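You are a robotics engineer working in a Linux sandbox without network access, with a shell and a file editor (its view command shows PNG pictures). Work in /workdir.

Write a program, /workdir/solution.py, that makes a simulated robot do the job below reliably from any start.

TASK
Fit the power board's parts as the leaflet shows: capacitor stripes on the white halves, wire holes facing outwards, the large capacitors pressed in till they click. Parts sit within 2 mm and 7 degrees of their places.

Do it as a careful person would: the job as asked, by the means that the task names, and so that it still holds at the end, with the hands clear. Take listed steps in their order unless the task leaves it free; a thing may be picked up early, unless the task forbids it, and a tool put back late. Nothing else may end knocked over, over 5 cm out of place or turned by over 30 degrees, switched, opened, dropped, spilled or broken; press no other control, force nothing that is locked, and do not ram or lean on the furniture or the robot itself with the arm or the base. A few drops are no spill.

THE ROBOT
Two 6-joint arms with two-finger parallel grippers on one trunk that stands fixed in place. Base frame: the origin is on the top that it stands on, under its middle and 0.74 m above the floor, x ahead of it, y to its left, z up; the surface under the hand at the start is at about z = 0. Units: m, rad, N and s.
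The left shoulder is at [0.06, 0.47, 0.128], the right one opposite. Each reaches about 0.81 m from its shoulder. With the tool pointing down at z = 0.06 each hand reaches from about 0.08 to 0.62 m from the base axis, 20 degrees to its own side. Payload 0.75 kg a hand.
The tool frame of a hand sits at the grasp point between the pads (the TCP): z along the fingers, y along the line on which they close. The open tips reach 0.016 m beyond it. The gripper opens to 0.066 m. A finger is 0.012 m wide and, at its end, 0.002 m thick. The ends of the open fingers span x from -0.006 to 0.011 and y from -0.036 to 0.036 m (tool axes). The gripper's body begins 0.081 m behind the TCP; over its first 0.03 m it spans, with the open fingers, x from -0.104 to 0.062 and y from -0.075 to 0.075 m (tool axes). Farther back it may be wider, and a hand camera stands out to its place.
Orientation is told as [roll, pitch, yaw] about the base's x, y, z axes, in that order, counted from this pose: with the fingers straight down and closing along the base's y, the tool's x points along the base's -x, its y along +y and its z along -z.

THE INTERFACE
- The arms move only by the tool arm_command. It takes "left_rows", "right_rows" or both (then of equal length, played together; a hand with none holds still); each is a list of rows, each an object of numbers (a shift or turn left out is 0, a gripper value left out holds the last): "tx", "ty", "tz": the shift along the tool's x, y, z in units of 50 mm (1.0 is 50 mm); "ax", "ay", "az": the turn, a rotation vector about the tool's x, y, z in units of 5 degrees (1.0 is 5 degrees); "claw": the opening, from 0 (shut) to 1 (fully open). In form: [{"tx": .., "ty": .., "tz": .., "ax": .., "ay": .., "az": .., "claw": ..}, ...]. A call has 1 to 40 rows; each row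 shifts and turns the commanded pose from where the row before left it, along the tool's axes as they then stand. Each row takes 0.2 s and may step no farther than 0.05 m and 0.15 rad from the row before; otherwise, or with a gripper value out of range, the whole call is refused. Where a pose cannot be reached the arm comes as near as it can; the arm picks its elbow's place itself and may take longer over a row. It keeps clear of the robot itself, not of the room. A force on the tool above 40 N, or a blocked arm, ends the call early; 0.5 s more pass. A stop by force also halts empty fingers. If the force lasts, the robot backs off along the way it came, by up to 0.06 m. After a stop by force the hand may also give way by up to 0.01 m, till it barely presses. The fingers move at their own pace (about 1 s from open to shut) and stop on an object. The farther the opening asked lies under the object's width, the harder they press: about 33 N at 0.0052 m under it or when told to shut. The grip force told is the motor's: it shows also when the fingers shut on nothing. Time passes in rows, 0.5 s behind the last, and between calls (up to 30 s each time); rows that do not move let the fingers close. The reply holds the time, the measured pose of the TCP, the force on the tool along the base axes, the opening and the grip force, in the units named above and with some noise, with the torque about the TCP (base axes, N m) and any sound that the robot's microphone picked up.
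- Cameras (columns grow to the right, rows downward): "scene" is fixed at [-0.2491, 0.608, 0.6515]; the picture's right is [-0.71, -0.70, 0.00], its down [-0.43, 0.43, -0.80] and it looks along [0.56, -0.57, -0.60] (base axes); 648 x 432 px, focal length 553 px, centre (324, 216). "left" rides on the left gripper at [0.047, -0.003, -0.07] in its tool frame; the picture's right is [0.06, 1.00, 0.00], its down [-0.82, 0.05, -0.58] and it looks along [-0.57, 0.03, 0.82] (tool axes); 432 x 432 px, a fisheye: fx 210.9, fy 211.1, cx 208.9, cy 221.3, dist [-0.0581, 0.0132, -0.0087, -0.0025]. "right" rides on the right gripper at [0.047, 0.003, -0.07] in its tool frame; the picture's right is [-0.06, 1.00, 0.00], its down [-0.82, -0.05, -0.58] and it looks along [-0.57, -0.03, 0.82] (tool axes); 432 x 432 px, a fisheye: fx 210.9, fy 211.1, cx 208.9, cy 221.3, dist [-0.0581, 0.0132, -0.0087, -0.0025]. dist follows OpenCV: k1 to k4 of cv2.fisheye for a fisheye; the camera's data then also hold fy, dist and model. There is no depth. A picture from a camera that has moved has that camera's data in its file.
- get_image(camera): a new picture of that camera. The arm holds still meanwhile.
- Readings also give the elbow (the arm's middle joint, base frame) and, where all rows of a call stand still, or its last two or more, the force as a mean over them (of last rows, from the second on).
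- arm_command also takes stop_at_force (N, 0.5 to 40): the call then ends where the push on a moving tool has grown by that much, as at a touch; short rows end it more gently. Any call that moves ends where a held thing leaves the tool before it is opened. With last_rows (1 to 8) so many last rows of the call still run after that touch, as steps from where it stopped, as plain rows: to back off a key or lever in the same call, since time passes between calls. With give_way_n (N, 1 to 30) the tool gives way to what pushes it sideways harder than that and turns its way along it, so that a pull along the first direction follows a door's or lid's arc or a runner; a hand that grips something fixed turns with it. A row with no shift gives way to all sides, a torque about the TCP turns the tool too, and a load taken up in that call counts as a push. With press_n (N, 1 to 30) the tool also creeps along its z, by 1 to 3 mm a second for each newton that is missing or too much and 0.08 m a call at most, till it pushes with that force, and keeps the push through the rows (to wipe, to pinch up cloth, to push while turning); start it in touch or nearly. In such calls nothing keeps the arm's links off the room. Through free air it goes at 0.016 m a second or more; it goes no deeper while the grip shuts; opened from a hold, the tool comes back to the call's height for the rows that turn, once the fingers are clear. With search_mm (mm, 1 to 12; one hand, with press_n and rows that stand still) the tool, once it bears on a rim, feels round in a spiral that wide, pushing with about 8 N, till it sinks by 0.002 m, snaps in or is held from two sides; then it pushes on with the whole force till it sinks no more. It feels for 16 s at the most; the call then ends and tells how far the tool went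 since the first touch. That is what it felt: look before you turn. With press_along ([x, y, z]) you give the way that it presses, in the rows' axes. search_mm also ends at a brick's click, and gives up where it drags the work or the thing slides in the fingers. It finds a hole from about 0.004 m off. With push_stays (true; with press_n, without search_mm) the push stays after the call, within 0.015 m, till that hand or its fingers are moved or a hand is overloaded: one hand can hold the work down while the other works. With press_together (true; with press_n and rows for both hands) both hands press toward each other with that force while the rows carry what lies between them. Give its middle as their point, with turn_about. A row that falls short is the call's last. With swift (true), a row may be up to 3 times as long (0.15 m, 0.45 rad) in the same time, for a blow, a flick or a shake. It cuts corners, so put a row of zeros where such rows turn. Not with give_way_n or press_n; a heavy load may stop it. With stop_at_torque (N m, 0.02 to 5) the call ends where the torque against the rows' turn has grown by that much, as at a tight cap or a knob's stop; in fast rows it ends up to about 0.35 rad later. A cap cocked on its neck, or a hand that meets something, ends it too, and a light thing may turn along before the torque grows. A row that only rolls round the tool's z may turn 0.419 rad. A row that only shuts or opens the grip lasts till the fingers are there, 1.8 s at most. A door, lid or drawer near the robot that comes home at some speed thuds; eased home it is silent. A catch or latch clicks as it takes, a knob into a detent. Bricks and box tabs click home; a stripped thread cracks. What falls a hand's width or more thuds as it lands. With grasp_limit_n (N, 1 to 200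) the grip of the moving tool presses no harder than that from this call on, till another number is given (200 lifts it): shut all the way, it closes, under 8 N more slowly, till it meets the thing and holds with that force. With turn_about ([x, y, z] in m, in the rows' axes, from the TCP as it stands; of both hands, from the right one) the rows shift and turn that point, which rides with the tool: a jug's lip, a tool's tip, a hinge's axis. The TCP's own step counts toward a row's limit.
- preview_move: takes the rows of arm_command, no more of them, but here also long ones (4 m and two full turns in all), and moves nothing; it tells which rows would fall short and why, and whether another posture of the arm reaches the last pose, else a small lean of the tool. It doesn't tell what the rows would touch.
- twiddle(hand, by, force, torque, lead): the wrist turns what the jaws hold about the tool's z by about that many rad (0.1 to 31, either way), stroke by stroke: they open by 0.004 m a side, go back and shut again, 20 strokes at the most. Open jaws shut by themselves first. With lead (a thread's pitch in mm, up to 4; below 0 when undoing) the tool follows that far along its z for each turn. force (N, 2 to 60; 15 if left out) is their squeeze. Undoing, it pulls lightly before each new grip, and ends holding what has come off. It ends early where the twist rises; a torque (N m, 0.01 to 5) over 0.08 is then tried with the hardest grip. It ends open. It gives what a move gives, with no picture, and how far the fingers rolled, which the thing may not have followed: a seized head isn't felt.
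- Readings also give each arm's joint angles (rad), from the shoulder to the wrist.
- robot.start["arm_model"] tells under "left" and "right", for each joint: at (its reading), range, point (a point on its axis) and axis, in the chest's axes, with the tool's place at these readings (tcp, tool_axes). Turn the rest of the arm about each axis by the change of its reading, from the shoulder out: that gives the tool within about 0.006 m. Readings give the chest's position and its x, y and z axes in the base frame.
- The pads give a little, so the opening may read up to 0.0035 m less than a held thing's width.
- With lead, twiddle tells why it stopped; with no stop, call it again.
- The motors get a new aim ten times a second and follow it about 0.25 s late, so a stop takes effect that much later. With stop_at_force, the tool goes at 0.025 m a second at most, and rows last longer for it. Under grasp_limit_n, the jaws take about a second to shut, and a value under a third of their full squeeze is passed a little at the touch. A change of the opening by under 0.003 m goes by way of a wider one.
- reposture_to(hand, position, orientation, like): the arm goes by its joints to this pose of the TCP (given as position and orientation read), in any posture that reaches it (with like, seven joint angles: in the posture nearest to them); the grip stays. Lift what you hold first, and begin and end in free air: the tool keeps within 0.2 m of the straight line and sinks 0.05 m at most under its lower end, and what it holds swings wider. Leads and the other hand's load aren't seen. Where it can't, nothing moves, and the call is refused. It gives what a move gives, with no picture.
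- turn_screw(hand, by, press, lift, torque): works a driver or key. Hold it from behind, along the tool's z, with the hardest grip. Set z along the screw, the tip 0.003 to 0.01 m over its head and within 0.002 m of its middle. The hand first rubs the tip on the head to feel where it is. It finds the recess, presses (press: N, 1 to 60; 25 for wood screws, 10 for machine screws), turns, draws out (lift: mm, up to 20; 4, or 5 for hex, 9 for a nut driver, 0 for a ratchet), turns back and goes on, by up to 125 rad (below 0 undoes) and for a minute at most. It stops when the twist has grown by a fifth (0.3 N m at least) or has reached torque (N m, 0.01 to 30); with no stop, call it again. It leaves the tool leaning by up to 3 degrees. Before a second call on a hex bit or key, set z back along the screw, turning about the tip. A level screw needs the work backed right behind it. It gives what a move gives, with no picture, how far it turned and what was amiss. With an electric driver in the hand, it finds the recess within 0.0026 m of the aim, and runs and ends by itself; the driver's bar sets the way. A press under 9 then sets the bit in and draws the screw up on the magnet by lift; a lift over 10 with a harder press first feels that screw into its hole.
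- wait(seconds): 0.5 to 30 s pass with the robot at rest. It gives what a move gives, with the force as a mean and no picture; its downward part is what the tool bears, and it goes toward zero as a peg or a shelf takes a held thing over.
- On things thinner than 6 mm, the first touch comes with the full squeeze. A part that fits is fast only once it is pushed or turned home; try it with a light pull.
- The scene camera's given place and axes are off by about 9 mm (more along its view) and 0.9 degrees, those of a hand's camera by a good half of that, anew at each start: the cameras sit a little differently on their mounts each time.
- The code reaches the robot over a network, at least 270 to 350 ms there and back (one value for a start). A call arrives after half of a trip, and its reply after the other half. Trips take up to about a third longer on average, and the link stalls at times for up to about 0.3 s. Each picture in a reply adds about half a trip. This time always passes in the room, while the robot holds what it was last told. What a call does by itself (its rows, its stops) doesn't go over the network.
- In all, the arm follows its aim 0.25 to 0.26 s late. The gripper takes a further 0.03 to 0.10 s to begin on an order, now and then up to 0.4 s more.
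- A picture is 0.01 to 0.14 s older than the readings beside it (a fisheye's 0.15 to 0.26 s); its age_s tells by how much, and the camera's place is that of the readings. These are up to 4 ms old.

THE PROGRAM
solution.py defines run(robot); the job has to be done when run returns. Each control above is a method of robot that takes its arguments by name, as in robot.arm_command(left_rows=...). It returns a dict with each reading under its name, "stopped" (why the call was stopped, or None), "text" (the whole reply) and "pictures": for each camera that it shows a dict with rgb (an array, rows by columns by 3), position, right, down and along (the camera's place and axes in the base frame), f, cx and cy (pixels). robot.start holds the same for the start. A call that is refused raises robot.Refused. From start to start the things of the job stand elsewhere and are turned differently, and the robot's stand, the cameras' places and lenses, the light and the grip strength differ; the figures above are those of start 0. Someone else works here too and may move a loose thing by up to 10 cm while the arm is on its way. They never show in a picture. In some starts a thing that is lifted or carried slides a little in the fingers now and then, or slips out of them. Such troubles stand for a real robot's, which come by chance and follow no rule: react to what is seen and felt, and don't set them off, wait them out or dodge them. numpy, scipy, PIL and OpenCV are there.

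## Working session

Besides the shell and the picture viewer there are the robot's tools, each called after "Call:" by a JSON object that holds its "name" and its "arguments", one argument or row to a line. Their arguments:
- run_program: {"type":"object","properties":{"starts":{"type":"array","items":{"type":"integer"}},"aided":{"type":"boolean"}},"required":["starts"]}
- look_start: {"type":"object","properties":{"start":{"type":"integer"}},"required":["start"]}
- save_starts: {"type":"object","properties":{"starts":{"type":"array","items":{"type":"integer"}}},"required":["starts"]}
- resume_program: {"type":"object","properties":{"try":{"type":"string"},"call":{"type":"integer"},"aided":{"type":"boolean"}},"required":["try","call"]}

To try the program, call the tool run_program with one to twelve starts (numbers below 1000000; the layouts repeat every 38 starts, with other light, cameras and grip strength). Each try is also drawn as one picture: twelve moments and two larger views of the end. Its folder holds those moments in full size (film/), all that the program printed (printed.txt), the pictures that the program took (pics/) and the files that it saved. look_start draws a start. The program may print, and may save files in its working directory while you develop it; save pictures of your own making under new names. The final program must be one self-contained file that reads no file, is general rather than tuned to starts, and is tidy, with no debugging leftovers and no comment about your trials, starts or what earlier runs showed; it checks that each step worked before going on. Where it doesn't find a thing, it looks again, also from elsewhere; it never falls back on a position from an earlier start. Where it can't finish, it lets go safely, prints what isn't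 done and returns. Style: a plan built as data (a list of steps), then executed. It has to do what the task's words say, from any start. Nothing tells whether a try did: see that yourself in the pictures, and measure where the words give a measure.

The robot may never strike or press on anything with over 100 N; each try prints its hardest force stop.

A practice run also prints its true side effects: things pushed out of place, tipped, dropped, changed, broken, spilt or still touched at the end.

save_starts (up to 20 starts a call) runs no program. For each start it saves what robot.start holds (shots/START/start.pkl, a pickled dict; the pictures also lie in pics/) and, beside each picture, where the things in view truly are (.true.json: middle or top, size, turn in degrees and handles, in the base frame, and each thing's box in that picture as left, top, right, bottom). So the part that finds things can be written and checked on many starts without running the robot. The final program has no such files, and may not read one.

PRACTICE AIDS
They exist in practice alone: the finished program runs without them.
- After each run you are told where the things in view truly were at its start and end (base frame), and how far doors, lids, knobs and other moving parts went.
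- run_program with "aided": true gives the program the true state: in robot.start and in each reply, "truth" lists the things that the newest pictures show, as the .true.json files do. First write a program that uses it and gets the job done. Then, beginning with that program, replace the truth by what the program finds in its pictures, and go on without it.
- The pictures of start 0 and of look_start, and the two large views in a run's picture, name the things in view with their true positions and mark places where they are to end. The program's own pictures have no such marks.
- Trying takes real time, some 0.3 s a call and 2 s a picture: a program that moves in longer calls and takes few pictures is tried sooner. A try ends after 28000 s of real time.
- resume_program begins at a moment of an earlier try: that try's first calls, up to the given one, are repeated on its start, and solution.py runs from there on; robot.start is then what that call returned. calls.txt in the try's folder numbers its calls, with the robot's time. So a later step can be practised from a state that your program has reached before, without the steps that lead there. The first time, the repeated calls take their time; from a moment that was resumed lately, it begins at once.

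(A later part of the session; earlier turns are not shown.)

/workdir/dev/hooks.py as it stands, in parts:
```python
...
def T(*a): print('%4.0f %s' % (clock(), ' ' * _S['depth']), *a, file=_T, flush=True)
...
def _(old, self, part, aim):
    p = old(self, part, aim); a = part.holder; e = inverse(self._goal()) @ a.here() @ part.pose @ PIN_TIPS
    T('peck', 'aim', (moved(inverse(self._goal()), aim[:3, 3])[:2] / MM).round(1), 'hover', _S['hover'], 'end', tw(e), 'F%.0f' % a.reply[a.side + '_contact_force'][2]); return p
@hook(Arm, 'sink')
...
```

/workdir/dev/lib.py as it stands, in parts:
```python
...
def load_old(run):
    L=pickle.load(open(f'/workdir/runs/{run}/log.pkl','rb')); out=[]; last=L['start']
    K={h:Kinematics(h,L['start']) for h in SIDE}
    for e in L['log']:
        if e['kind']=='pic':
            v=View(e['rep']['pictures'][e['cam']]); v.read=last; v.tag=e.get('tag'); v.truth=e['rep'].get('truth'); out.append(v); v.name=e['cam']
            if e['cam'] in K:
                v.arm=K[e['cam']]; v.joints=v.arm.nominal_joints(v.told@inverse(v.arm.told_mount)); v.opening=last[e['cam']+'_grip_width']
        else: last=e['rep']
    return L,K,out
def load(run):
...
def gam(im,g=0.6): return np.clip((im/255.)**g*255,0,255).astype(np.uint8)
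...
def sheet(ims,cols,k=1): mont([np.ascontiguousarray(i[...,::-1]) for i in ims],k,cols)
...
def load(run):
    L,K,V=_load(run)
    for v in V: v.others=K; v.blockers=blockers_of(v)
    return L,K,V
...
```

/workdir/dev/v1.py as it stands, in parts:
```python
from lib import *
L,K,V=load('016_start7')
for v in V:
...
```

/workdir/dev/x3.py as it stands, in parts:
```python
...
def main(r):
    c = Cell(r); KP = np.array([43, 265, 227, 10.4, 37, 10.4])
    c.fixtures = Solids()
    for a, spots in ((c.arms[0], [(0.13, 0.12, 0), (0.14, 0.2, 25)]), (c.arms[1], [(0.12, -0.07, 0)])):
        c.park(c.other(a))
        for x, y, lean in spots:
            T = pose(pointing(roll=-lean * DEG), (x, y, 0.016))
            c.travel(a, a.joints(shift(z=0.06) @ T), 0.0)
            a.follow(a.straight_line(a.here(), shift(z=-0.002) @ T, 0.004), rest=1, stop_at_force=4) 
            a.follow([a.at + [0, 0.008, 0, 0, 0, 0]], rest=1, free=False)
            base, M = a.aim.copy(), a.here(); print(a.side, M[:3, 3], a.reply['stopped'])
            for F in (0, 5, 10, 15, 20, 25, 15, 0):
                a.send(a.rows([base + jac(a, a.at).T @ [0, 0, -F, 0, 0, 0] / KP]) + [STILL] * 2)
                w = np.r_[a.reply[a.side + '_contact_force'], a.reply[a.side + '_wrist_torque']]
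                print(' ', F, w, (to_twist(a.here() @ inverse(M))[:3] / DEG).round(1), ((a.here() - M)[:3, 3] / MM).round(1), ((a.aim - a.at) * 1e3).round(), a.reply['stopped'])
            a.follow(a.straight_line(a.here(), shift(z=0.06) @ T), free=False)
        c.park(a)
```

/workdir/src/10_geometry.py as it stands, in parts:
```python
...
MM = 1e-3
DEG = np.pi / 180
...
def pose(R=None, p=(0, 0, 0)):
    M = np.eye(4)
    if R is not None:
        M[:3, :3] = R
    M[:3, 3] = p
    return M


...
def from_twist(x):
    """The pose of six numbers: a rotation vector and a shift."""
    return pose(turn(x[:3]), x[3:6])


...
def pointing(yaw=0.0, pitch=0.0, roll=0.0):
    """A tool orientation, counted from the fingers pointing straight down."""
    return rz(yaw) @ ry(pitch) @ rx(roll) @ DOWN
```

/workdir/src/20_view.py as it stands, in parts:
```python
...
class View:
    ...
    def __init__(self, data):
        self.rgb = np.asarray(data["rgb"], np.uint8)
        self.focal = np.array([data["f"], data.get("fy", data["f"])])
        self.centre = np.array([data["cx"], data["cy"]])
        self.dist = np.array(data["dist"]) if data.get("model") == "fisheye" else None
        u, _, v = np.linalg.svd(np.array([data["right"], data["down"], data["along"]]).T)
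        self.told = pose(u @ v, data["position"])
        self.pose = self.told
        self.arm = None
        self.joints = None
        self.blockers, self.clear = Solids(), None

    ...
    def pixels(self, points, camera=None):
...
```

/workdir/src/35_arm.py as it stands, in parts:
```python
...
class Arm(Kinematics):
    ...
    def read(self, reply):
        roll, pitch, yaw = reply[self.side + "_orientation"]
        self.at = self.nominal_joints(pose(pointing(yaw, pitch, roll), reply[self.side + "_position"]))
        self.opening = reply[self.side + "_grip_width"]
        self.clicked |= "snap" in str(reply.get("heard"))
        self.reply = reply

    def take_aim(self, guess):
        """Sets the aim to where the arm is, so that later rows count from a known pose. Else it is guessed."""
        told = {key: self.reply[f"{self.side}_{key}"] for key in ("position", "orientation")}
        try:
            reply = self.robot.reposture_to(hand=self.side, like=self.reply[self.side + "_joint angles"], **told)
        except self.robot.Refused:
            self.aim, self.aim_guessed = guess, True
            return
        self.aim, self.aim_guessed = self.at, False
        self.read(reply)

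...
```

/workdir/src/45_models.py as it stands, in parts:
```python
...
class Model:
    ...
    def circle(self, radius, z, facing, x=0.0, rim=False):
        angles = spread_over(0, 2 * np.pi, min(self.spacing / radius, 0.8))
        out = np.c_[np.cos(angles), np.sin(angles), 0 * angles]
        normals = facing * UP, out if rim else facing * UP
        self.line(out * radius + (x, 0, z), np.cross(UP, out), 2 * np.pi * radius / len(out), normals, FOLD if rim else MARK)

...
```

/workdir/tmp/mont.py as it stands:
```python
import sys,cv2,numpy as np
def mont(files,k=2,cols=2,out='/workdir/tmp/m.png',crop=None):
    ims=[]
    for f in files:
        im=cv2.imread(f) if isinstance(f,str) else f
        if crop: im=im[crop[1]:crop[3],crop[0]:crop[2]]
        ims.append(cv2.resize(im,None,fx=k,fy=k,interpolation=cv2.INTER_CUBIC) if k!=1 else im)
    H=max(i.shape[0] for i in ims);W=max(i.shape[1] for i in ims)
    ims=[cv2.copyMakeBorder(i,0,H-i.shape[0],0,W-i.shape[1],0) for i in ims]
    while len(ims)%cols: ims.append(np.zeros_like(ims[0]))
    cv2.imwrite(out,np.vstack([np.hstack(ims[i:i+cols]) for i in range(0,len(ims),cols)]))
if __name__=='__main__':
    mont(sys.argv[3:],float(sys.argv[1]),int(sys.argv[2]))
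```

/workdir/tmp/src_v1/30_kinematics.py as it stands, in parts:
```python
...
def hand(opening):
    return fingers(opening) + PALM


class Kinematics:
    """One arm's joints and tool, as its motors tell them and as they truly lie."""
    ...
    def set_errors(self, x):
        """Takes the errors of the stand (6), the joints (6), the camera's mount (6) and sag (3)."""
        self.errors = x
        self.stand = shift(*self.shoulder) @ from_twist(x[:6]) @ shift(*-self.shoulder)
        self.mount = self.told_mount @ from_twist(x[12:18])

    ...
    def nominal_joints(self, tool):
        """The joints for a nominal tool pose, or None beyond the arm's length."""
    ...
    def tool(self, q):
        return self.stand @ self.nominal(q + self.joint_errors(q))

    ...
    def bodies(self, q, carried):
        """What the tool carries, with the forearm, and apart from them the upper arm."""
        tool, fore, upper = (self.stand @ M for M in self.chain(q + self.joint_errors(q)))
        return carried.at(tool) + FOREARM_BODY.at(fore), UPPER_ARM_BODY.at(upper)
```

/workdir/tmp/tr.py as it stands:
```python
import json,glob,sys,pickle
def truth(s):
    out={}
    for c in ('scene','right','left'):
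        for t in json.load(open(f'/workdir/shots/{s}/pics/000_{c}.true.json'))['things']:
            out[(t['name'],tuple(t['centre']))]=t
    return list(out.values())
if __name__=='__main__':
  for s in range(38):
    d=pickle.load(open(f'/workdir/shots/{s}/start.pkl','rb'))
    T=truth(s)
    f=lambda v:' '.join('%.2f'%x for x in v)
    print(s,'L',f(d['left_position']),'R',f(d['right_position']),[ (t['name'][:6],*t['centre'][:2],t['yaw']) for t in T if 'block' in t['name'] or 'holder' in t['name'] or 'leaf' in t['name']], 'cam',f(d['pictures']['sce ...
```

```bash
cd /workdir/dev; cat > k2.py <<'EOF'
from lib import *
run,side,t0,t1=sys.argv[1],sys.argv[2],float(sys.argv[3]),float(sys.argv[4])
L=pickle.load(open(f'/workdir/runs/{run}/log.pkl','rb')); K=Kinematics(side,L['start']); K.set_errors(L['extra']['errors'][side]); aim=None; clock=0
for i,e in enumerate(L['log']):
    r=e['rep']; clock=r.get('clock',clock)
    if e['kind']=='pic':
        if t0<=clock<=t1: print('    pic',e['cam'],i+1)
        continue
    ro,pi,ya=r[side+'_orientation']; at=pose(pointing(ya,pi,ro),r[side+'_position']); a=e['args']; rows=a.get(side+'_rows')
    if e['kind']=='reposture_to' and a['hand']==side:
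        ro,pi,ya=a['orientation']; aim=pose(pointing(ya,pi,ro),a['position'])
    elif rows:
        for w in rows: aim=aim@from_twist(np.array([w.get(k,0) for k in ('ax','ay','az','tx','ty','tz')])*np.repeat([5*DEG,0.05],3))
        if r['stopped']: aim=at
    else: continue
    if t0<=clock<=t1:
        q=K.nominal_joints(at); qa=K.nominal_joints(aim); T=K.tool(q)
        print('%.1f'%clock,i+1,e['kind'][:3],len(rows or []),(T[:3,3]/MM).round(1),'dq',((qa-q)*1000).round().astype(int),'F',np.round(r[side+'_contact_force']).astype(int),'M',np.round(r[side+'_wrist_torque'],2),'w%.1f'%(r[side+'_grip_width']/MM),'STOP' if r['stopped'] else '')
EOF
python k2.py 022_start0 left 215 275; python k2.py 022_start2 left 209 230;  python k2.py 022_start4 right 312 390
```

```text
216.5 90 arm 17 [418.1 261.   72.4] dq [  3 -32  11   0 -15  -6] F [ 6 -2 -1] M [0.02 0.17 0.03] w35.0 
    pic left 91
220.1 92 arm 5 [421.7 254.7  37.8] dq [  2  -7   7  10 -10 -10] F [-1  0  2] M [ 0.09  0.14 -0.04] w35.0 
221.3 93 arm 2 [423.9 252.4  35.8] dq [  2  -8  -3   7 -12  -2] F [-4  2  1] M [ 0.03  0.14 -0.05] w35.0 
222.5 94 arm 2 [424.  252.4  35.9] dq [ 1 -8 -3 -4  2  5] F [-2  1  0] M [-0.03 -0.12  0.  ] w35.0 
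223.7 95 arm 2 [423.7 254.4  35.4] dq [ 1 -8 -3  6  2 -3] F [-2  2  0] M [-0.08 -0.16  0.05] w35.0 
225.0 96 arm 1 [422.  254.2  35.2] dq [ 0 -9 -1  4 -9  0] F [-4  2  4] M [ 0.53 -0.01  0.09] w22.0 
227.2 97 arm 7 [429.2 258.4  34. ] dq [-32  19   1 -21   7  14] F [-2 -6 15] M [ 0.36 -0.51  0.02] w26.0 
230.7 98 arm 13 [410.9 252.2  34.2] dq [ 23  15  20  14   8 -13] F [ 5  0 16] M [-0.36  0.15  0.  ] w25.0 
232.9 99 arm 7 [419.  256.   37.3] dq [-2  7 -7  5  3 -3] F [-5  2  7] M [ 0.24 -0.15  0.05] w22.2 
234.6 100 arm 4 [419.3 256.3  38.7] dq [ -1 -36 -13  10  -1  -1] F [ 0 -1 -8] M [ 0.13 -0.16  0.06] w22.0 
    pic left 101
237.2 102 arm 6 [418.4 257.4  47.7] dq [  1 -39 -16   3  -3  -1] F [ 1 -1 -8] M [ 0.09 -0.14  0.11] w22.0 
    pic left 103
239.2 104 arm 3 [418.9 257.   37.6] dq [  7  -3   7   4 -24  -3] F [-4  5  9] M [ 0.07  0.31 -0.05] w22.0 
241.4 105 arm 7 [435.7 267.1  42.3] dq [15 -5 -4  7 -4  4] F [-9  5 10] M [-0.39  0.49 -0.15] w7.0 
242.4 106 arm 13 [436.9 267.9  45.3] dq [0 0 0 0 0 0] F [-5  0  0] M [ 0.07 -0.1   0.05] w0.0 STOP
243.4 107 rep 0 [436.8 268.2  44.2] dq [ 2 -5  2 -3 -4  1] F [2 0 5] M [0.02 0.02 0.01] w0.0 
244.9 108 arm 3 [437.1 268.9  44. ] dq [  3 -21   0   4  -1  -5] F [ 2  0 -1] M [ 0.01 -0.07  0.05] w0.0 
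246.4 109 arm 1 [436.6 268.7  43.8] dq [  3 -20  -2   2  -1  -1] F [4 0 0] M [ 0.05  0.11 -0.12] w30.0 
247.8 110 arm 3 [447.2 290.6  74.5] dq [ -1 -33 -11   1   2   0] F [ 1  0 -3] M [-0.03 -0.13  0.11] w30.0 
250.6 111 arm 10 [266.8 368.1 199.3] dq [ -4 -13  -5  -6   9   0] F [ 4 -1  0] M [-0.15 -0.12  0.02] w30.0 
253.5 112 arm 10 [512.2 421.1  81.7] dq [ -3 -11   6  -3 -23   0] F [-5  0  0] M [0.01 0.17 0.01] w66.0 
    pic left 113
258.1 114 arm 17 [492.7 465.1  84.8] dq [0 0 0 0 0 0] F [1 0 2] M [0.46 0.11 0.03] w66.0 STOP
259.2 115 rep 0 [492.6 465.   84.6] dq [-1  0  0  1  0 -2] F [1 1 5] M [ 0.57  0.33 -0.19] w66.0 
264.1 116 arm 20 [269.2 371.4 201. ] dq [  8 -15   4  -7   3   1] F [ 3 -1  1] M [-0.11 -0.16  0.02] w66.0 
267.0 117 arm 10 [507.2 423.5  75.1] dq [  4   2 -35  -3  10  12] F [-6  0  0] M [-0.04  0.16  0.01] w66.0 
    pic left 118
271.6 119 arm 16 [509.6 446.   67.4] dq [ -4 -11  -6   4   1   3] F [-8 -1 -1] M [ 0.12 -0.18  0.06] w66.0 
    pic left 120
212.1 91 arm 5 [217.3 346.6  35.3] dq [ 3  5 -2  5 -8 -1] F [0 0 2] M [ 0.08  0.16 -0.07] w41.0 
213.3 92 arm 2 [217.  344.2  32. ] dq [ -1   0   3   5 -11  -3] F [1 0 2] M [ 0.08  0.15 -0.11] w41.0 
214.7 93 arm 1 [216.5 344.   31. ] dq [ 0  0 -2  0 -4 -3] F [ 3 -1  5] M [-0.15  0.04 -0.04] w27.8 
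216.3 94 arm 7 [212.3 354.4  32.8] dq [-281  -16  145  329    6 -628] F [ 4 -6  5] M [0.72 0.38 0.03] w28.1 
219.4 95 arm 15 [221.  345.4  34.1] dq [0 0 0 0 0 0] F [ 2 -1  7] M [-0.18  0.15 -0.03] w28.3 STOP
220.4 96 rep 0 [221.1 345.5  35. ] dq [ 2  4  0 -1 -1  7] F [ 2 -1 16] M [-0.23 -0.2  -0.02] w28.3 
221.8 97 arm 3 [220.9 345.1  36.2] dq [ -3  -9  -6  -1 -10  -1] F [-2  2 10] M [-0.05  0.01 -0.04] w28.3 
223.3 98 arm 1 [222.4 344.6  35.4] dq [-3 -8 -6  1 -1 -2] F [0 0 1] M [ 0.08  0.2  -0.03] w35.0 
224.9 99 arm 4 [243.2 333.1  70.5] dq [ -1 -14 -15  -4   5   2] F [ 0 -2 -3] M [-0.13 -0.12  0.04] w35.3 
227.1 100 arm 7 [271.1 369.7 201. ] dq [ -3 -15 -13  -2  -1  -3] F [ 0 -1  0] M [-0.02  0.19 -0.01] w35.3 
229.2 101 arm 6 [234.7 348.7  93.5] dq [-1  7 -3  4 -7 -1] F [0 0 3] M [ 0.15  0.13 -0.06] w66.0 
    pic left 102
312.0 133 arm 29 [ 275.9 -234.3   78.7] dq [ 4 -3 -3 -2 -2  4] F [0 0 2] M [-0.13  0.13  0.01] w47.1 
    pic right 134
315.3 135 arm 4 [ 276.4 -232.9   43.8] dq [ 4 -3  0  1 -5 -2] F [0 0 2] M [-0.16  0.13 -0.03] w47.1 
316.5 136 arm 2 [ 275.7 -231.2   39.5] dq [ 2 -5  2  2 -5 -2] F [0 1 2] M [-0.19  0.08  0.  ] w47.1 
318.2 137 arm 1 [ 274.9 -231.5   37.8] dq [ 1 -7 -2  0 -1 -2] F [1 2 3] M [0.08 0.1  0.03] w34.8 
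320.5 138 arm 7 [ 256.5 -235.7   45.5] dq [0 0 0 0 0 0] F [ 1 -1  0] M [-0.14  0.48  0.11] w35.9 STOP
321.5 139 rep 0 [ 256.5 -235.5   45.7] dq [ 1  0  1 -5  0  2] F [ 0 -2  8] M [-0.26  0.67 -0.07] w35.6 
322.9 140 arm 3 [ 255.9 -234.4   46.4] dq [ -2 -13  -4  -3  -4  -4] F [-1  0 -2] M [0.07 0.25 0.09] w34.8 
324.2 141 arm 1 [ 256.8 -234.3   47.7] dq [ 0 -9 -5  3 -2 -1] F [ 1 -1  6] M [-0.25 -0.1  -0.23] w44.5 
325.5 142 arm 4 [ 250.7 -232.7   64.1] dq [0 0 0 0 0 0] F [0 1 3] M [-0.11  0.03 -0.12] w42.1 STOP
326.6 143 rep 0 [ 250.4 -233.1   62.8] dq [-1 -3 -2  2  2 -3] F [1 0 1] M [ 0.08 -0.07  0.07] w42.1 
327.8 144 arm 1 [ 249.8 -233.5   61.8] dq [ 0 -5 -2 -4  1  4] F [0 0 0] M [0.05 0.01 0.01] w48.1 
329.2 145 arm 3 [ 230.  -233.5   99.5] dq [  2 -18 -11  -1   3  -1] F [ 0  1 -3] M [ 0.16 -0.04  0.1 ] w48.1 
336.8 147 arm 15 [ 269.6 -370.1  201.5] dq [ -4 -11 -15   4   7   3] F [ 2  0 -2] M [ 0.07 -0.2   0.  ] w48.1 
339.0 148 arm 7 [ 290.8 -237.8  104.2] dq [  0   2 -13   0  -6  -4] F [-3 -3  0] M [-0.16  0.1   0.  ] w66.0 
    pic right 149
343.5 150 arm 16 [ 292.6 -271.4   94.1] dq [ -4  -2 -13   4   5   6] F [-4 -2  0] M [ 0.04 -0.21  0.02] w66.0 
    pic right 151
355.4 152 arm 30 [ 263.1 -213.4   71.4] dq [  3  -2 -10  -5  -1  -1] F [-2 -2  1] M [-0.08  0.05 -0.05] w47.1 
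    pic right 153
358.9 154 arm 5 [ 260.7 -234.2   39. ] dq [-4  2 -7 -4  4  1] F [-1  1  2] M [-0.13  0.07 -0.07] w47.1 
360.1 155 arm 2 [ 262.  -233.5   36.8] dq [ -4  -1 -14  -6  -1  -6] F [-3 -5  2] M [-0.12  0.1  -0.07] w47.1 
361.5 156 arm 1 [ 262.7 -233.5   36.6] dq [ -3  -2 -13  -4   0   1] F [-1 -2  0] M [-0.11  0.1  -0.03] w34.6 
363.8 157 arm 7 [ 245.5 -234.6   45.4] dq [ 14  39  10  25 -25  72] F [ 1 -5 38] M [0.08 1.36 0.  ] w35.9 
367.3 158 arm 13 [ 263.5 -219.3   37.8] dq [ -50   11  -14  -14  -14 -136] F [-17  -3  16] M [-0.33 -1.61 -0.56] w46.5 
369.8 159 arm 8 [ 264.1 -232.1   40.2] dq [  7 -11   5   8  -3   8] F [ 6  3 -1] M [-0.16  0.36 -0.1 ] w34.8 
371.4 160 arm 4 [ 262.6 -232.9   44.3] dq [ -1 -27 -12  -5   5   9] F [-1  1 -5] M [0.28 0.   0.07] w34.6 
    pic right 161
373.8 162 arm 5 [ 263.2 -233.4   53.8] dq [ -3 -31 -13  -5   8  13] F [ 0  2 -5] M [ 0.29 -0.03  0.04] w34.6 
    pic right 163
376.0 164 arm 4 [ 262.  -235.4   40.6] dq [  1   2   2  -5 -13   1] F [-4  0 10] M [-0.01  0.06 -0.11] w34.8 
378.2 165 arm 7 [ 246.3 -234.2   46.4] dq [-8  8  0 -9 -3 40] F [-4 -1 13] M [ 0.03  0.72 -0.16] w35.9 
381.7 166 arm 13 [ 278.  -234.4   42.8] dq [0 0 0 0 0 0] F [ 3  4 -1] M [-0.1   0.09 -0.04] w0.0 STOP
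382.8 167 rep 0 [ 277.7 -234.9   41.4] dq [ 0 -3 -2  0  2 -3] F [0 1 2] M [-0.07  0.08  0.02] w0.0 
384.2 168 arm 3 [ 277.7 -234.9   41.3] dq [ -2 -16  -5  -1   1  -2] F [ 0 -1 -1] M [ 0.07 -0.08  0.  ] w0.0 
385.8 169 arm 1 [ 277.8 -234.8   41.4] dq [ -2 -15  -6  -1   3  -2] F [-1 -1  0] M [ 0.05 -0.08  0.  ] w42.4 
387.4 170 arm 4 [ 296.4 -214.2   69.8] dq [  1  -3 -16  -1  10  -2] F [-4 -5  0] M [ 0.13 -0.13  0.01] w42.4 
```

```bash
cd /workdir/dev; cat > k3.py <<'EOF'
from lib import *
L=pickle.load(open(f'/workdir/runs/{sys.argv[1]}/log.pkl','rb'))
for c in sys.argv[2:]:
    r=L['log'][int(c)-1]['rep']; print(c,[l for l in r['text'].split('\n') if not l.startswith(('left','right','chest','clock')) or 'joint' in l])
EOF
python k3.py 022_start2 93 94 95; python k3.py 022_start0 112 114 119; python k3.py 022_start4 158
cat > k4.py <<'EOF'
from lib import *
L,K,V=load(sys.argv[1]); by={v.call:v for v in V}
sheet([gam(by[int(c)].rgb,0.8) for c in sys.argv[2:]],3)
EOF
python k4.py 022_start0 101 103 113 118 120 122
```

```text
93 ['left_joint angles: [0.433, -0.161, 0.0, 2.503, 0.326, 0.977, 0.874]', 'right_joint angles: [0.463, -0.428, 0.0, 2.08, -0.035, 1.484, 0.417]', "left joints allow a turn about the tool's z of: [3.84, -2.094]"]
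94 ['left_joint angles: [0.243, -0.333, 0.0, 2.684, 0.56, 0.834, 0.459]', 'right_joint angles: [0.463, -0.428, 0.0, 2.08, -0.035, 1.484, 0.417]', "left joints allow a turn about the tool's z of: [3.491, -0.175]"]
95 ['left_joint angles: [0.59, 0.145, 0.0, 2.222, 0.103, 1.36, 1.208]', 'right_joint angles: [0.463, -0.428, 0.0, 2.08, -0.035, 1.484, 0.417]', "left joints allow a turn about the tool's z of: [4.189, -1.745]", 'stops so far: 1, the hardest at 40 N', 'stopped in row 12 (left hand): the force on the tool passed its limit at 40 N (the readings are from after the stop); the commanded pose is now the measured one']
112 ['left_joint angles: [0.089, 0.408, 0.0, 1.491, 0.049, 1.251, 0.901]', 'right_joint angles: [0.454, -0.431, 0.0, 2.08, -0.028, 1.48, 0.438]', "left joints allow a turn about the tool's z of: [3.84, -2.094]"]
114 ['left_joint angles: [-0.316, 0.447, 0.0, 1.616, 0.782, 1.379, 1.796]', 'right_joint angles: [0.454, -0.431, 0.0, 2.08, -0.028, 1.48, 0.438]', "left joints allow a turn about the tool's z of: [4.712, -1.222]", 'stops so far: 1, the hardest at 40 N', 'stopped in row 17 (left hand): the force on the tool passed its limit at 40 N (the readings are from after the stop); the commanded pose is now the measured one']
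119 ['left_joint angles: [-0.106, 0.684, 0.0, 1.164, 0.372, 1.71, 2.25]', 'right_joint angles: [0.454, -0.433, 0.0, 2.08, -0.028, 1.48, 0.438]', "left joints allow a turn about the tool's z of: [5.236, -0.698]", 'stops so far: 1, the hardest at 40 N']
158 ['left_joint angles: [0.44, -0.431, 0.0, 2.075, 0.007, 1.515, 0.508]', 'right_joint angles: [0.904, 0.567, 0.0, 1.588, -0.03, 1.751, -0.874]', "right joints allow a turn about the tool's z of: [4.014, -1.92]", 'stops so far: 1, the hardest at 46 N']
```

View /workdir/tmp/m.png

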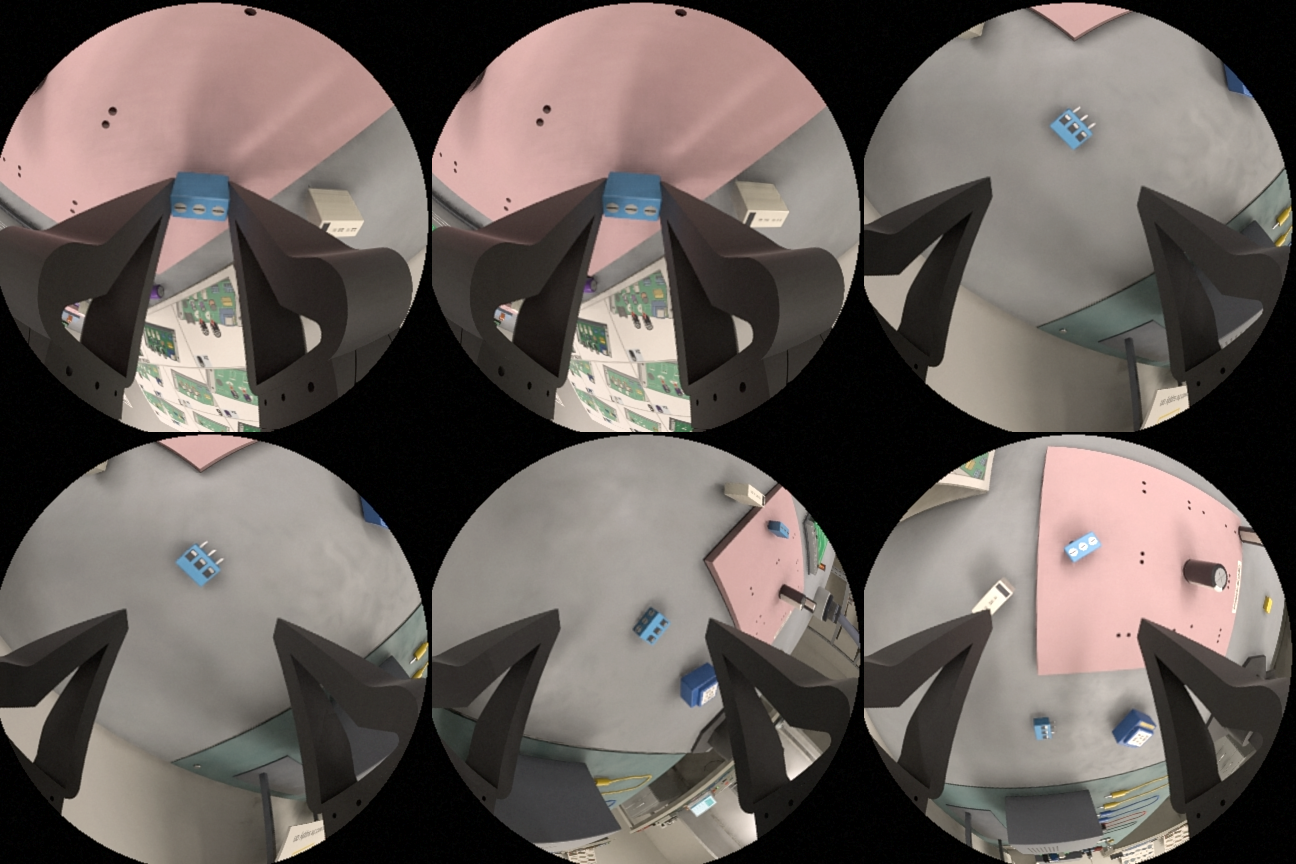

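```bash
cd /workdir/dev; cat > k5.py <<'EOF'
from lib import *
L,K,V=load('022_start0'); r=L['log'][113]['rep']; q=np.array(r['left_joint angles'])[[0,1,3,4,5,6]]; k=K['left']
T=k.tool(q); print(T)
f,u=k.bodies(q,hand(0.066))
for lo,hi in zip(*f.bounds): print((lo/MM).round(),(hi/MM).round())
sheet([cv2.imread('/workdir/runs/022_start0/film/'+n)[...,::-1] for n in sorted(__import__('os').listdir('/workdir/runs/022_start0/film'))[2:4]],2)
import os; print(sorted(os.listdir('/workdir/runs/022_start0/film')))
EOF
python k5.py
```

```text
[[ 0.692 -0.721  0.029  0.493]
 [-0.513 -0.52  -0.683  0.465]
 [ 0.508  0.458 -0.73   0.084]
 [ 0.     0.     0.     1.   ]]
[459. 431.  88.] [477. 451. 109.]
[438. 438.  97.] [478. 482. 143.]
[428. 453. 115.] [486. 497. 164.]
[428. 455. 124.] [486. 515. 183.]
[513. 466.  57.] [530. 489.  75.]
[502. 476.  63.] [541. 528. 103.]
[496. 498.  75.] [554. 546. 121.]
[496. 504.  81.] [554. 564. 140.]
[412. 461.  89.] [568. 598. 218.]
[499. 469. 140.] [544. 538. 209.]
[394. 527.  79.] [487. 632. 184.]
[445. 510. 136.] [530. 648. 277.]
[185. 479. 195.] [515. 639. 419.]
['00_0s.png', '01_37s.png', '02_91s.png', '03_128s.png', '04_207s.png', '05_297s.png', '06_417s.png', '07_574s.png', '08_791s.png', '09_930s.png', '10_1090s.png', '11_1252s.png']
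```

View /workdir/tmp/m.png

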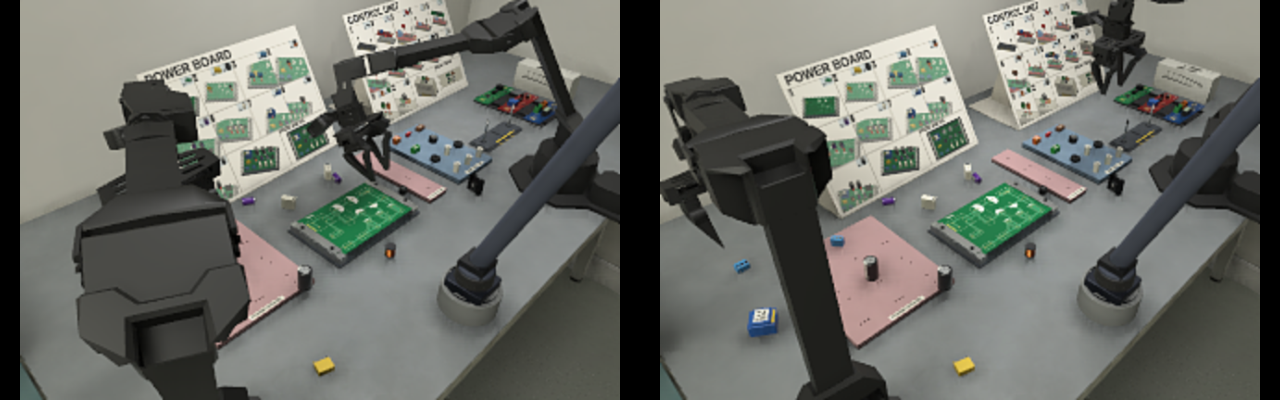

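```bash
cd /workdir/dev; cat > k6.py <<'EOF'
from lib import *
ims=[]
for run in ('022_start0','022_start2','022_start4','016_start7','016_start21','016_start36'):
    L,K,V=load(run); V=[v for v in V if v.name=='left' and v.read['clock']<300]
    tgt=np.array([0.42,0.68,0.04])
    def sc(v):
        X=(tgt-v.pose[:3,3])@v.pose[:3,:3]; return np.arctan2(np.hypot(X[0],X[1]+0.1),X[2])+np.linalg.norm(X)
    v=min(V,key=sc); im=gam(v.rgb,0.7).copy(); im=cv2.resize(im,None,fx=1.25,fy=1.25)
    for x in np.arange(0.1,0.71,0.1):
        for y in (0.5,0.6,0.7):
            uv=v.pixels(np.array([x,y,0.]))*1.25; cv2.circle(im,tuple(uv.astype(int).tolist()),2,(255,0,0),-1); cv2.putText(im,'%d,%d'%(round(x*10),round(y*10)),tuple(uv.astype(int).tolist()),0,0.35,(255,255,0))
    ims.append(im)
sheet(ims,3)
EOF
python k6.py
```

```text
(no output)
```

View /workdir/tmp/m.png

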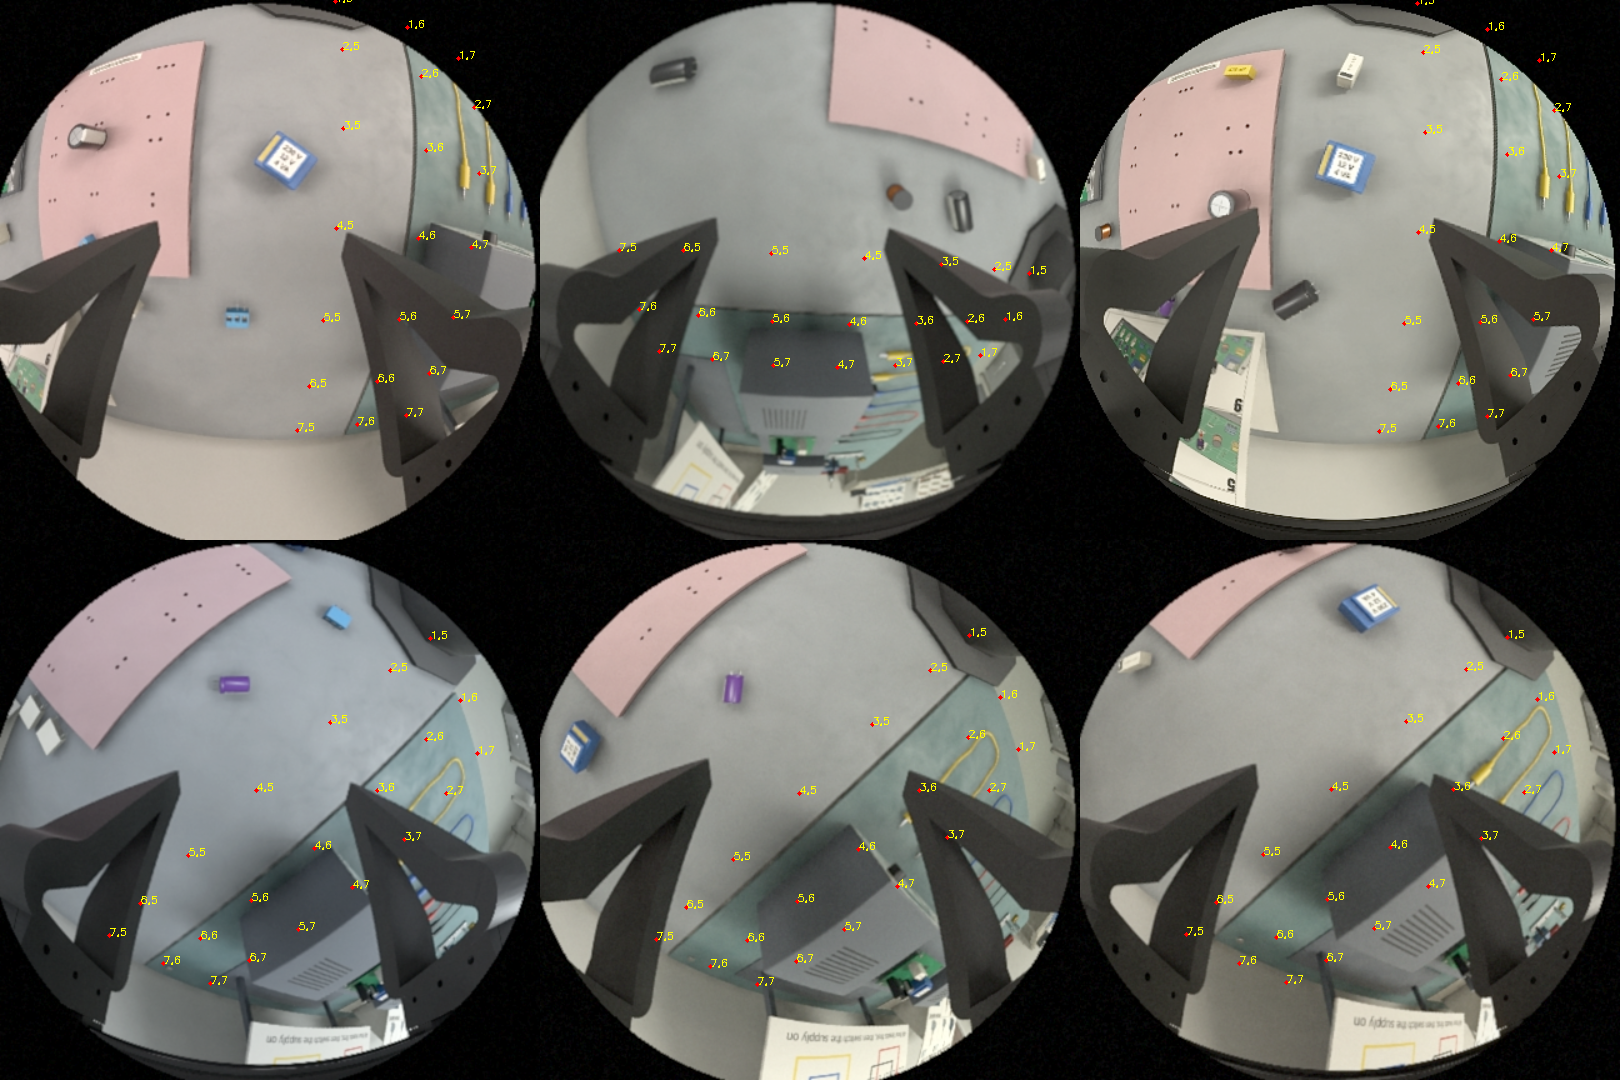

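```bash
cd /workdir; cat dev/e9.py; for r in runs/01[1-5]_*; do echo $r $(head -c 0 $r/solution.py) $(wc -l < $r/printed.txt); done | tr '\n' ';'
```

```text
HALF = {'film capacitor': (13, 5.5), 'buzzer': (9, 9), 'screw terminal': (11.5, 6), 'choke': (10, 10), 'small capacitor': (8, 8), 'power relay': (6.5, 14.5), 'transformer': (20.5, 17.5), 'heat sink': (17.5, 6.5), 'large capacitor': (12.5, 12.5)}
def about(p, R): return shift(*p) @ pose(R) @ shift(*-np.array(p))
def main(r):
    x = X(r); L, R = x.arms['left'], x.arms['right']
    x.calibrate()
    seen = {(t['name'], round(t['centre'][0], 2), round(t['centre'][1], 2)): t for e in [dict(rep=r.start)] + r.log for t in e['rep'].get('truth', []) if t['name'] in PINS and t['foot_top_z'][0] > 0.004}
    for t in seen.values():
        name, near = t['name'], np.array(t['centre'][:2]); a = L if near[1] > 0 else R; o = x.other(a)
        if name == 'buzzer': continue
        x.go(a, pose(pointing(), (*(near - [0.02, 0]), 0.13)), rest=1); r.tag = ('look', name); a.look(); a.read(r.wait(seconds=0.5))
        P, t = x.true(name, near); Hh = t['size'][2] - 0.0055
        def blocks(): return [b for b in r.last['truth'] if 'parts block' in b['name'] and (b['centre'][1] > 0) == (near[1] > 0)]
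        def state(what):
            t = x.true(name, near)[1]; T = a.reply[a.side + '_wrist_torque']; print('  ', what, 'z%.0f' % (t['centre'][2] * 1e3), 't', t.get('tilt'), [('%.0f' % (b['centre'][2] * 1e3), b['tilt']) for b in blocks()], 'F', a.reply[a.side + '_contact_force'][2], 'T%.2f' % np.hypot(*T[:2]), a.opening, a.reply['stopped'] or '')
        best = None; AMP = 30 * DEG
        F = P; half = HALF[name][0] * MM
        S = [shift(z=(0.0015 * i + 0.003 * abs(np.sin(t)) * 2)) @ about((0, 0, -0.001), ry(t)) for i in range(6) for t in np.linspace(AMP * (-1) ** (i + 1) * (i > 0), AMP * (-1) ** i, 9)[1:]]
        for k in (90, -90):
            G = pose(pointing(k * DEG), (0, 0, Hh + 0.016 - min(Hh - 0.005, 0.026))) @ shift(x=-0.004)
            qs = [a.reach(F @ M @ G) for M in [np.eye(4), shift(z=0.04)] + S[:16]]
            if all(q is not None for q in qs):
                obs = x.leaf + TABLE.at(shift(z=0.012)) + box((-120, 120), (-72, 72), (-22, 6)).at(x.C.board); c = min(clearance(a, q, hand(2 * half), obs) for q in qs)
                score = min(c, 0.002) - 0.0001 * np.abs(np.diff(qs, axis=0)).sum()
                if not best or score > best[0]: best = (score, G, c, qs)
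        print(name, near, t['yaw'], best and round(best[2], 3))
        if not best: continue
        G = best[1]; T = F @ G; op = 2 * half + 0.018; hold = None
        if a is R and blocks():
            b = blocks()[0]; B = x.W @ pose(rz(b['yaw'] * DEG), b['centre']); hb = np.array(b['size'][:2]) / 2; p = moved(inverse(B), P[:3, 3])[:2]
            things = together([box((-20, 20), (-20, 20), (0, t['foot_top_z'][1] * 1e3)).at(shift(*t['centre'][:2])) for t in r.last['truth'] if t['name'] in PINS]) + box((-120, 120), (-72, 72), (-22, 6)).at(x.C.board)
            obs = TABLE + things + x.leaf + together([together(a.bodies(q, hand(2 * half))) for q in (best[3][0], best[3][1], best[3][9], best[3][17])])
            for v in np.linspace(-1, 1, 15) * (hb[1] - 0.015):
                h = np.array([0, v]); lever = min((hb[1] - v) / max(hb[1] - p[1], 1e-3), (hb[1] + v) / max(hb[1] + p[1], 1e-3))
                if hold and lever < hold[0]: continue
                tip = moved(B, [0, v, 0.006]); d = tip - o.shoulder; az = np.arctan2(d[1], d[0]) - o.sign * np.pi / 2
                for tilt, roll, dz in itertools.product((35, 45, 50), (0, 90, -90), (0, 20, -20)):
                    H = slanted(o.side, tilt, roll, tip, az / DEG + dz) @ shift(x=-0.005, z=-0.016); qo = o.reach(H)
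                    if qo is not None and o.reach(shift(z=0.02) @ H) is not None and clearance(o, qo, hand(0.0), obs) > 0.004 and (not hold or lever > hold[0]): hold = (lever, H, tilt, roll); break
            print('  hold', hold and (round(hold[0], 2), hold[2:]))
        x.go(a, shift(z=0.045) @ T, low=False, opening=op, rest=1); x.line(a, T, rest=1); a.settle(T, within(2, 1.2, 1.5), tries=2); a.grip(0); a.look(); state('grasped')
        if hold:
            H = hold[1]; way = find_way(o, o.reach(shift(z=0.02) @ H), hand(0.0), x.obstacles(o, False) + things); o.grip(0); o.follow(way); x.line(o, shift(z=0.002) @ H, rest=1)
            o.read(r.arm_command(**{o.side + '_rows': [STILL] * 12}, press_n=20, press_along=(H[:3, :3].T @ -UP).tolist(), push_stays=True)); print('  pressed', o.reply[o.side + '_contact_force'], (o.here() - H)[:3, 3] * 1e3, sounds(o.reply)); a.look()
        for i in range(6):
            a.follow([a.joints(F @ M @ G) for M in S[8 * i:8 * i + 8]], free=False, rest=1); state('stroke %d' % i)
        x.line(a, shift(z=0.008) @ T, free=False); x.line(a, shift(z=0.018) @ T, step=0.004, free=False, rest=1); state('lifted')
        done = not any(b['centre'][2] > 0.0075 or b['tilt'] > 1 for b in blocks()); D = T
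        if hold: o.take_aim(); x.line(o, shift(z=0.03) @ H, free=False); x.park(o); o.grip(0.066)
        if done:
            D = shift(z=0.05) @ T; x.line(a, D); D[:2, 3] = (0.1, near[1] * 0.6); D[2, 3] = T[2, 3]
            if a.reach(D) is not None: x.go(a, shift(z=0.04) @ D, low=False); x.line(a, D)
            else: D = shift(z=0.01) @ T; x.line(a, D)
        else: x.line(a, T, free=False)
        a.grip(op); x.line(a, shift(z=0.06) @ D); x.park(a)
runs/011_start0 55;runs/012_start0 47;runs/012_start4 15;runs/012_start5 15;runs/012_start6 32;runs/013_start0 37;runs/013_start4 15;runs/013_start5 13;runs/013_start6 17;runs/014_start4 15;runs/014_start5 10;runs/014_start6 20;runs/014_start9 10;runs/015_start29 19;runs/015_start4 27;runs/015_start5 19;runs/015_start6 28;
```

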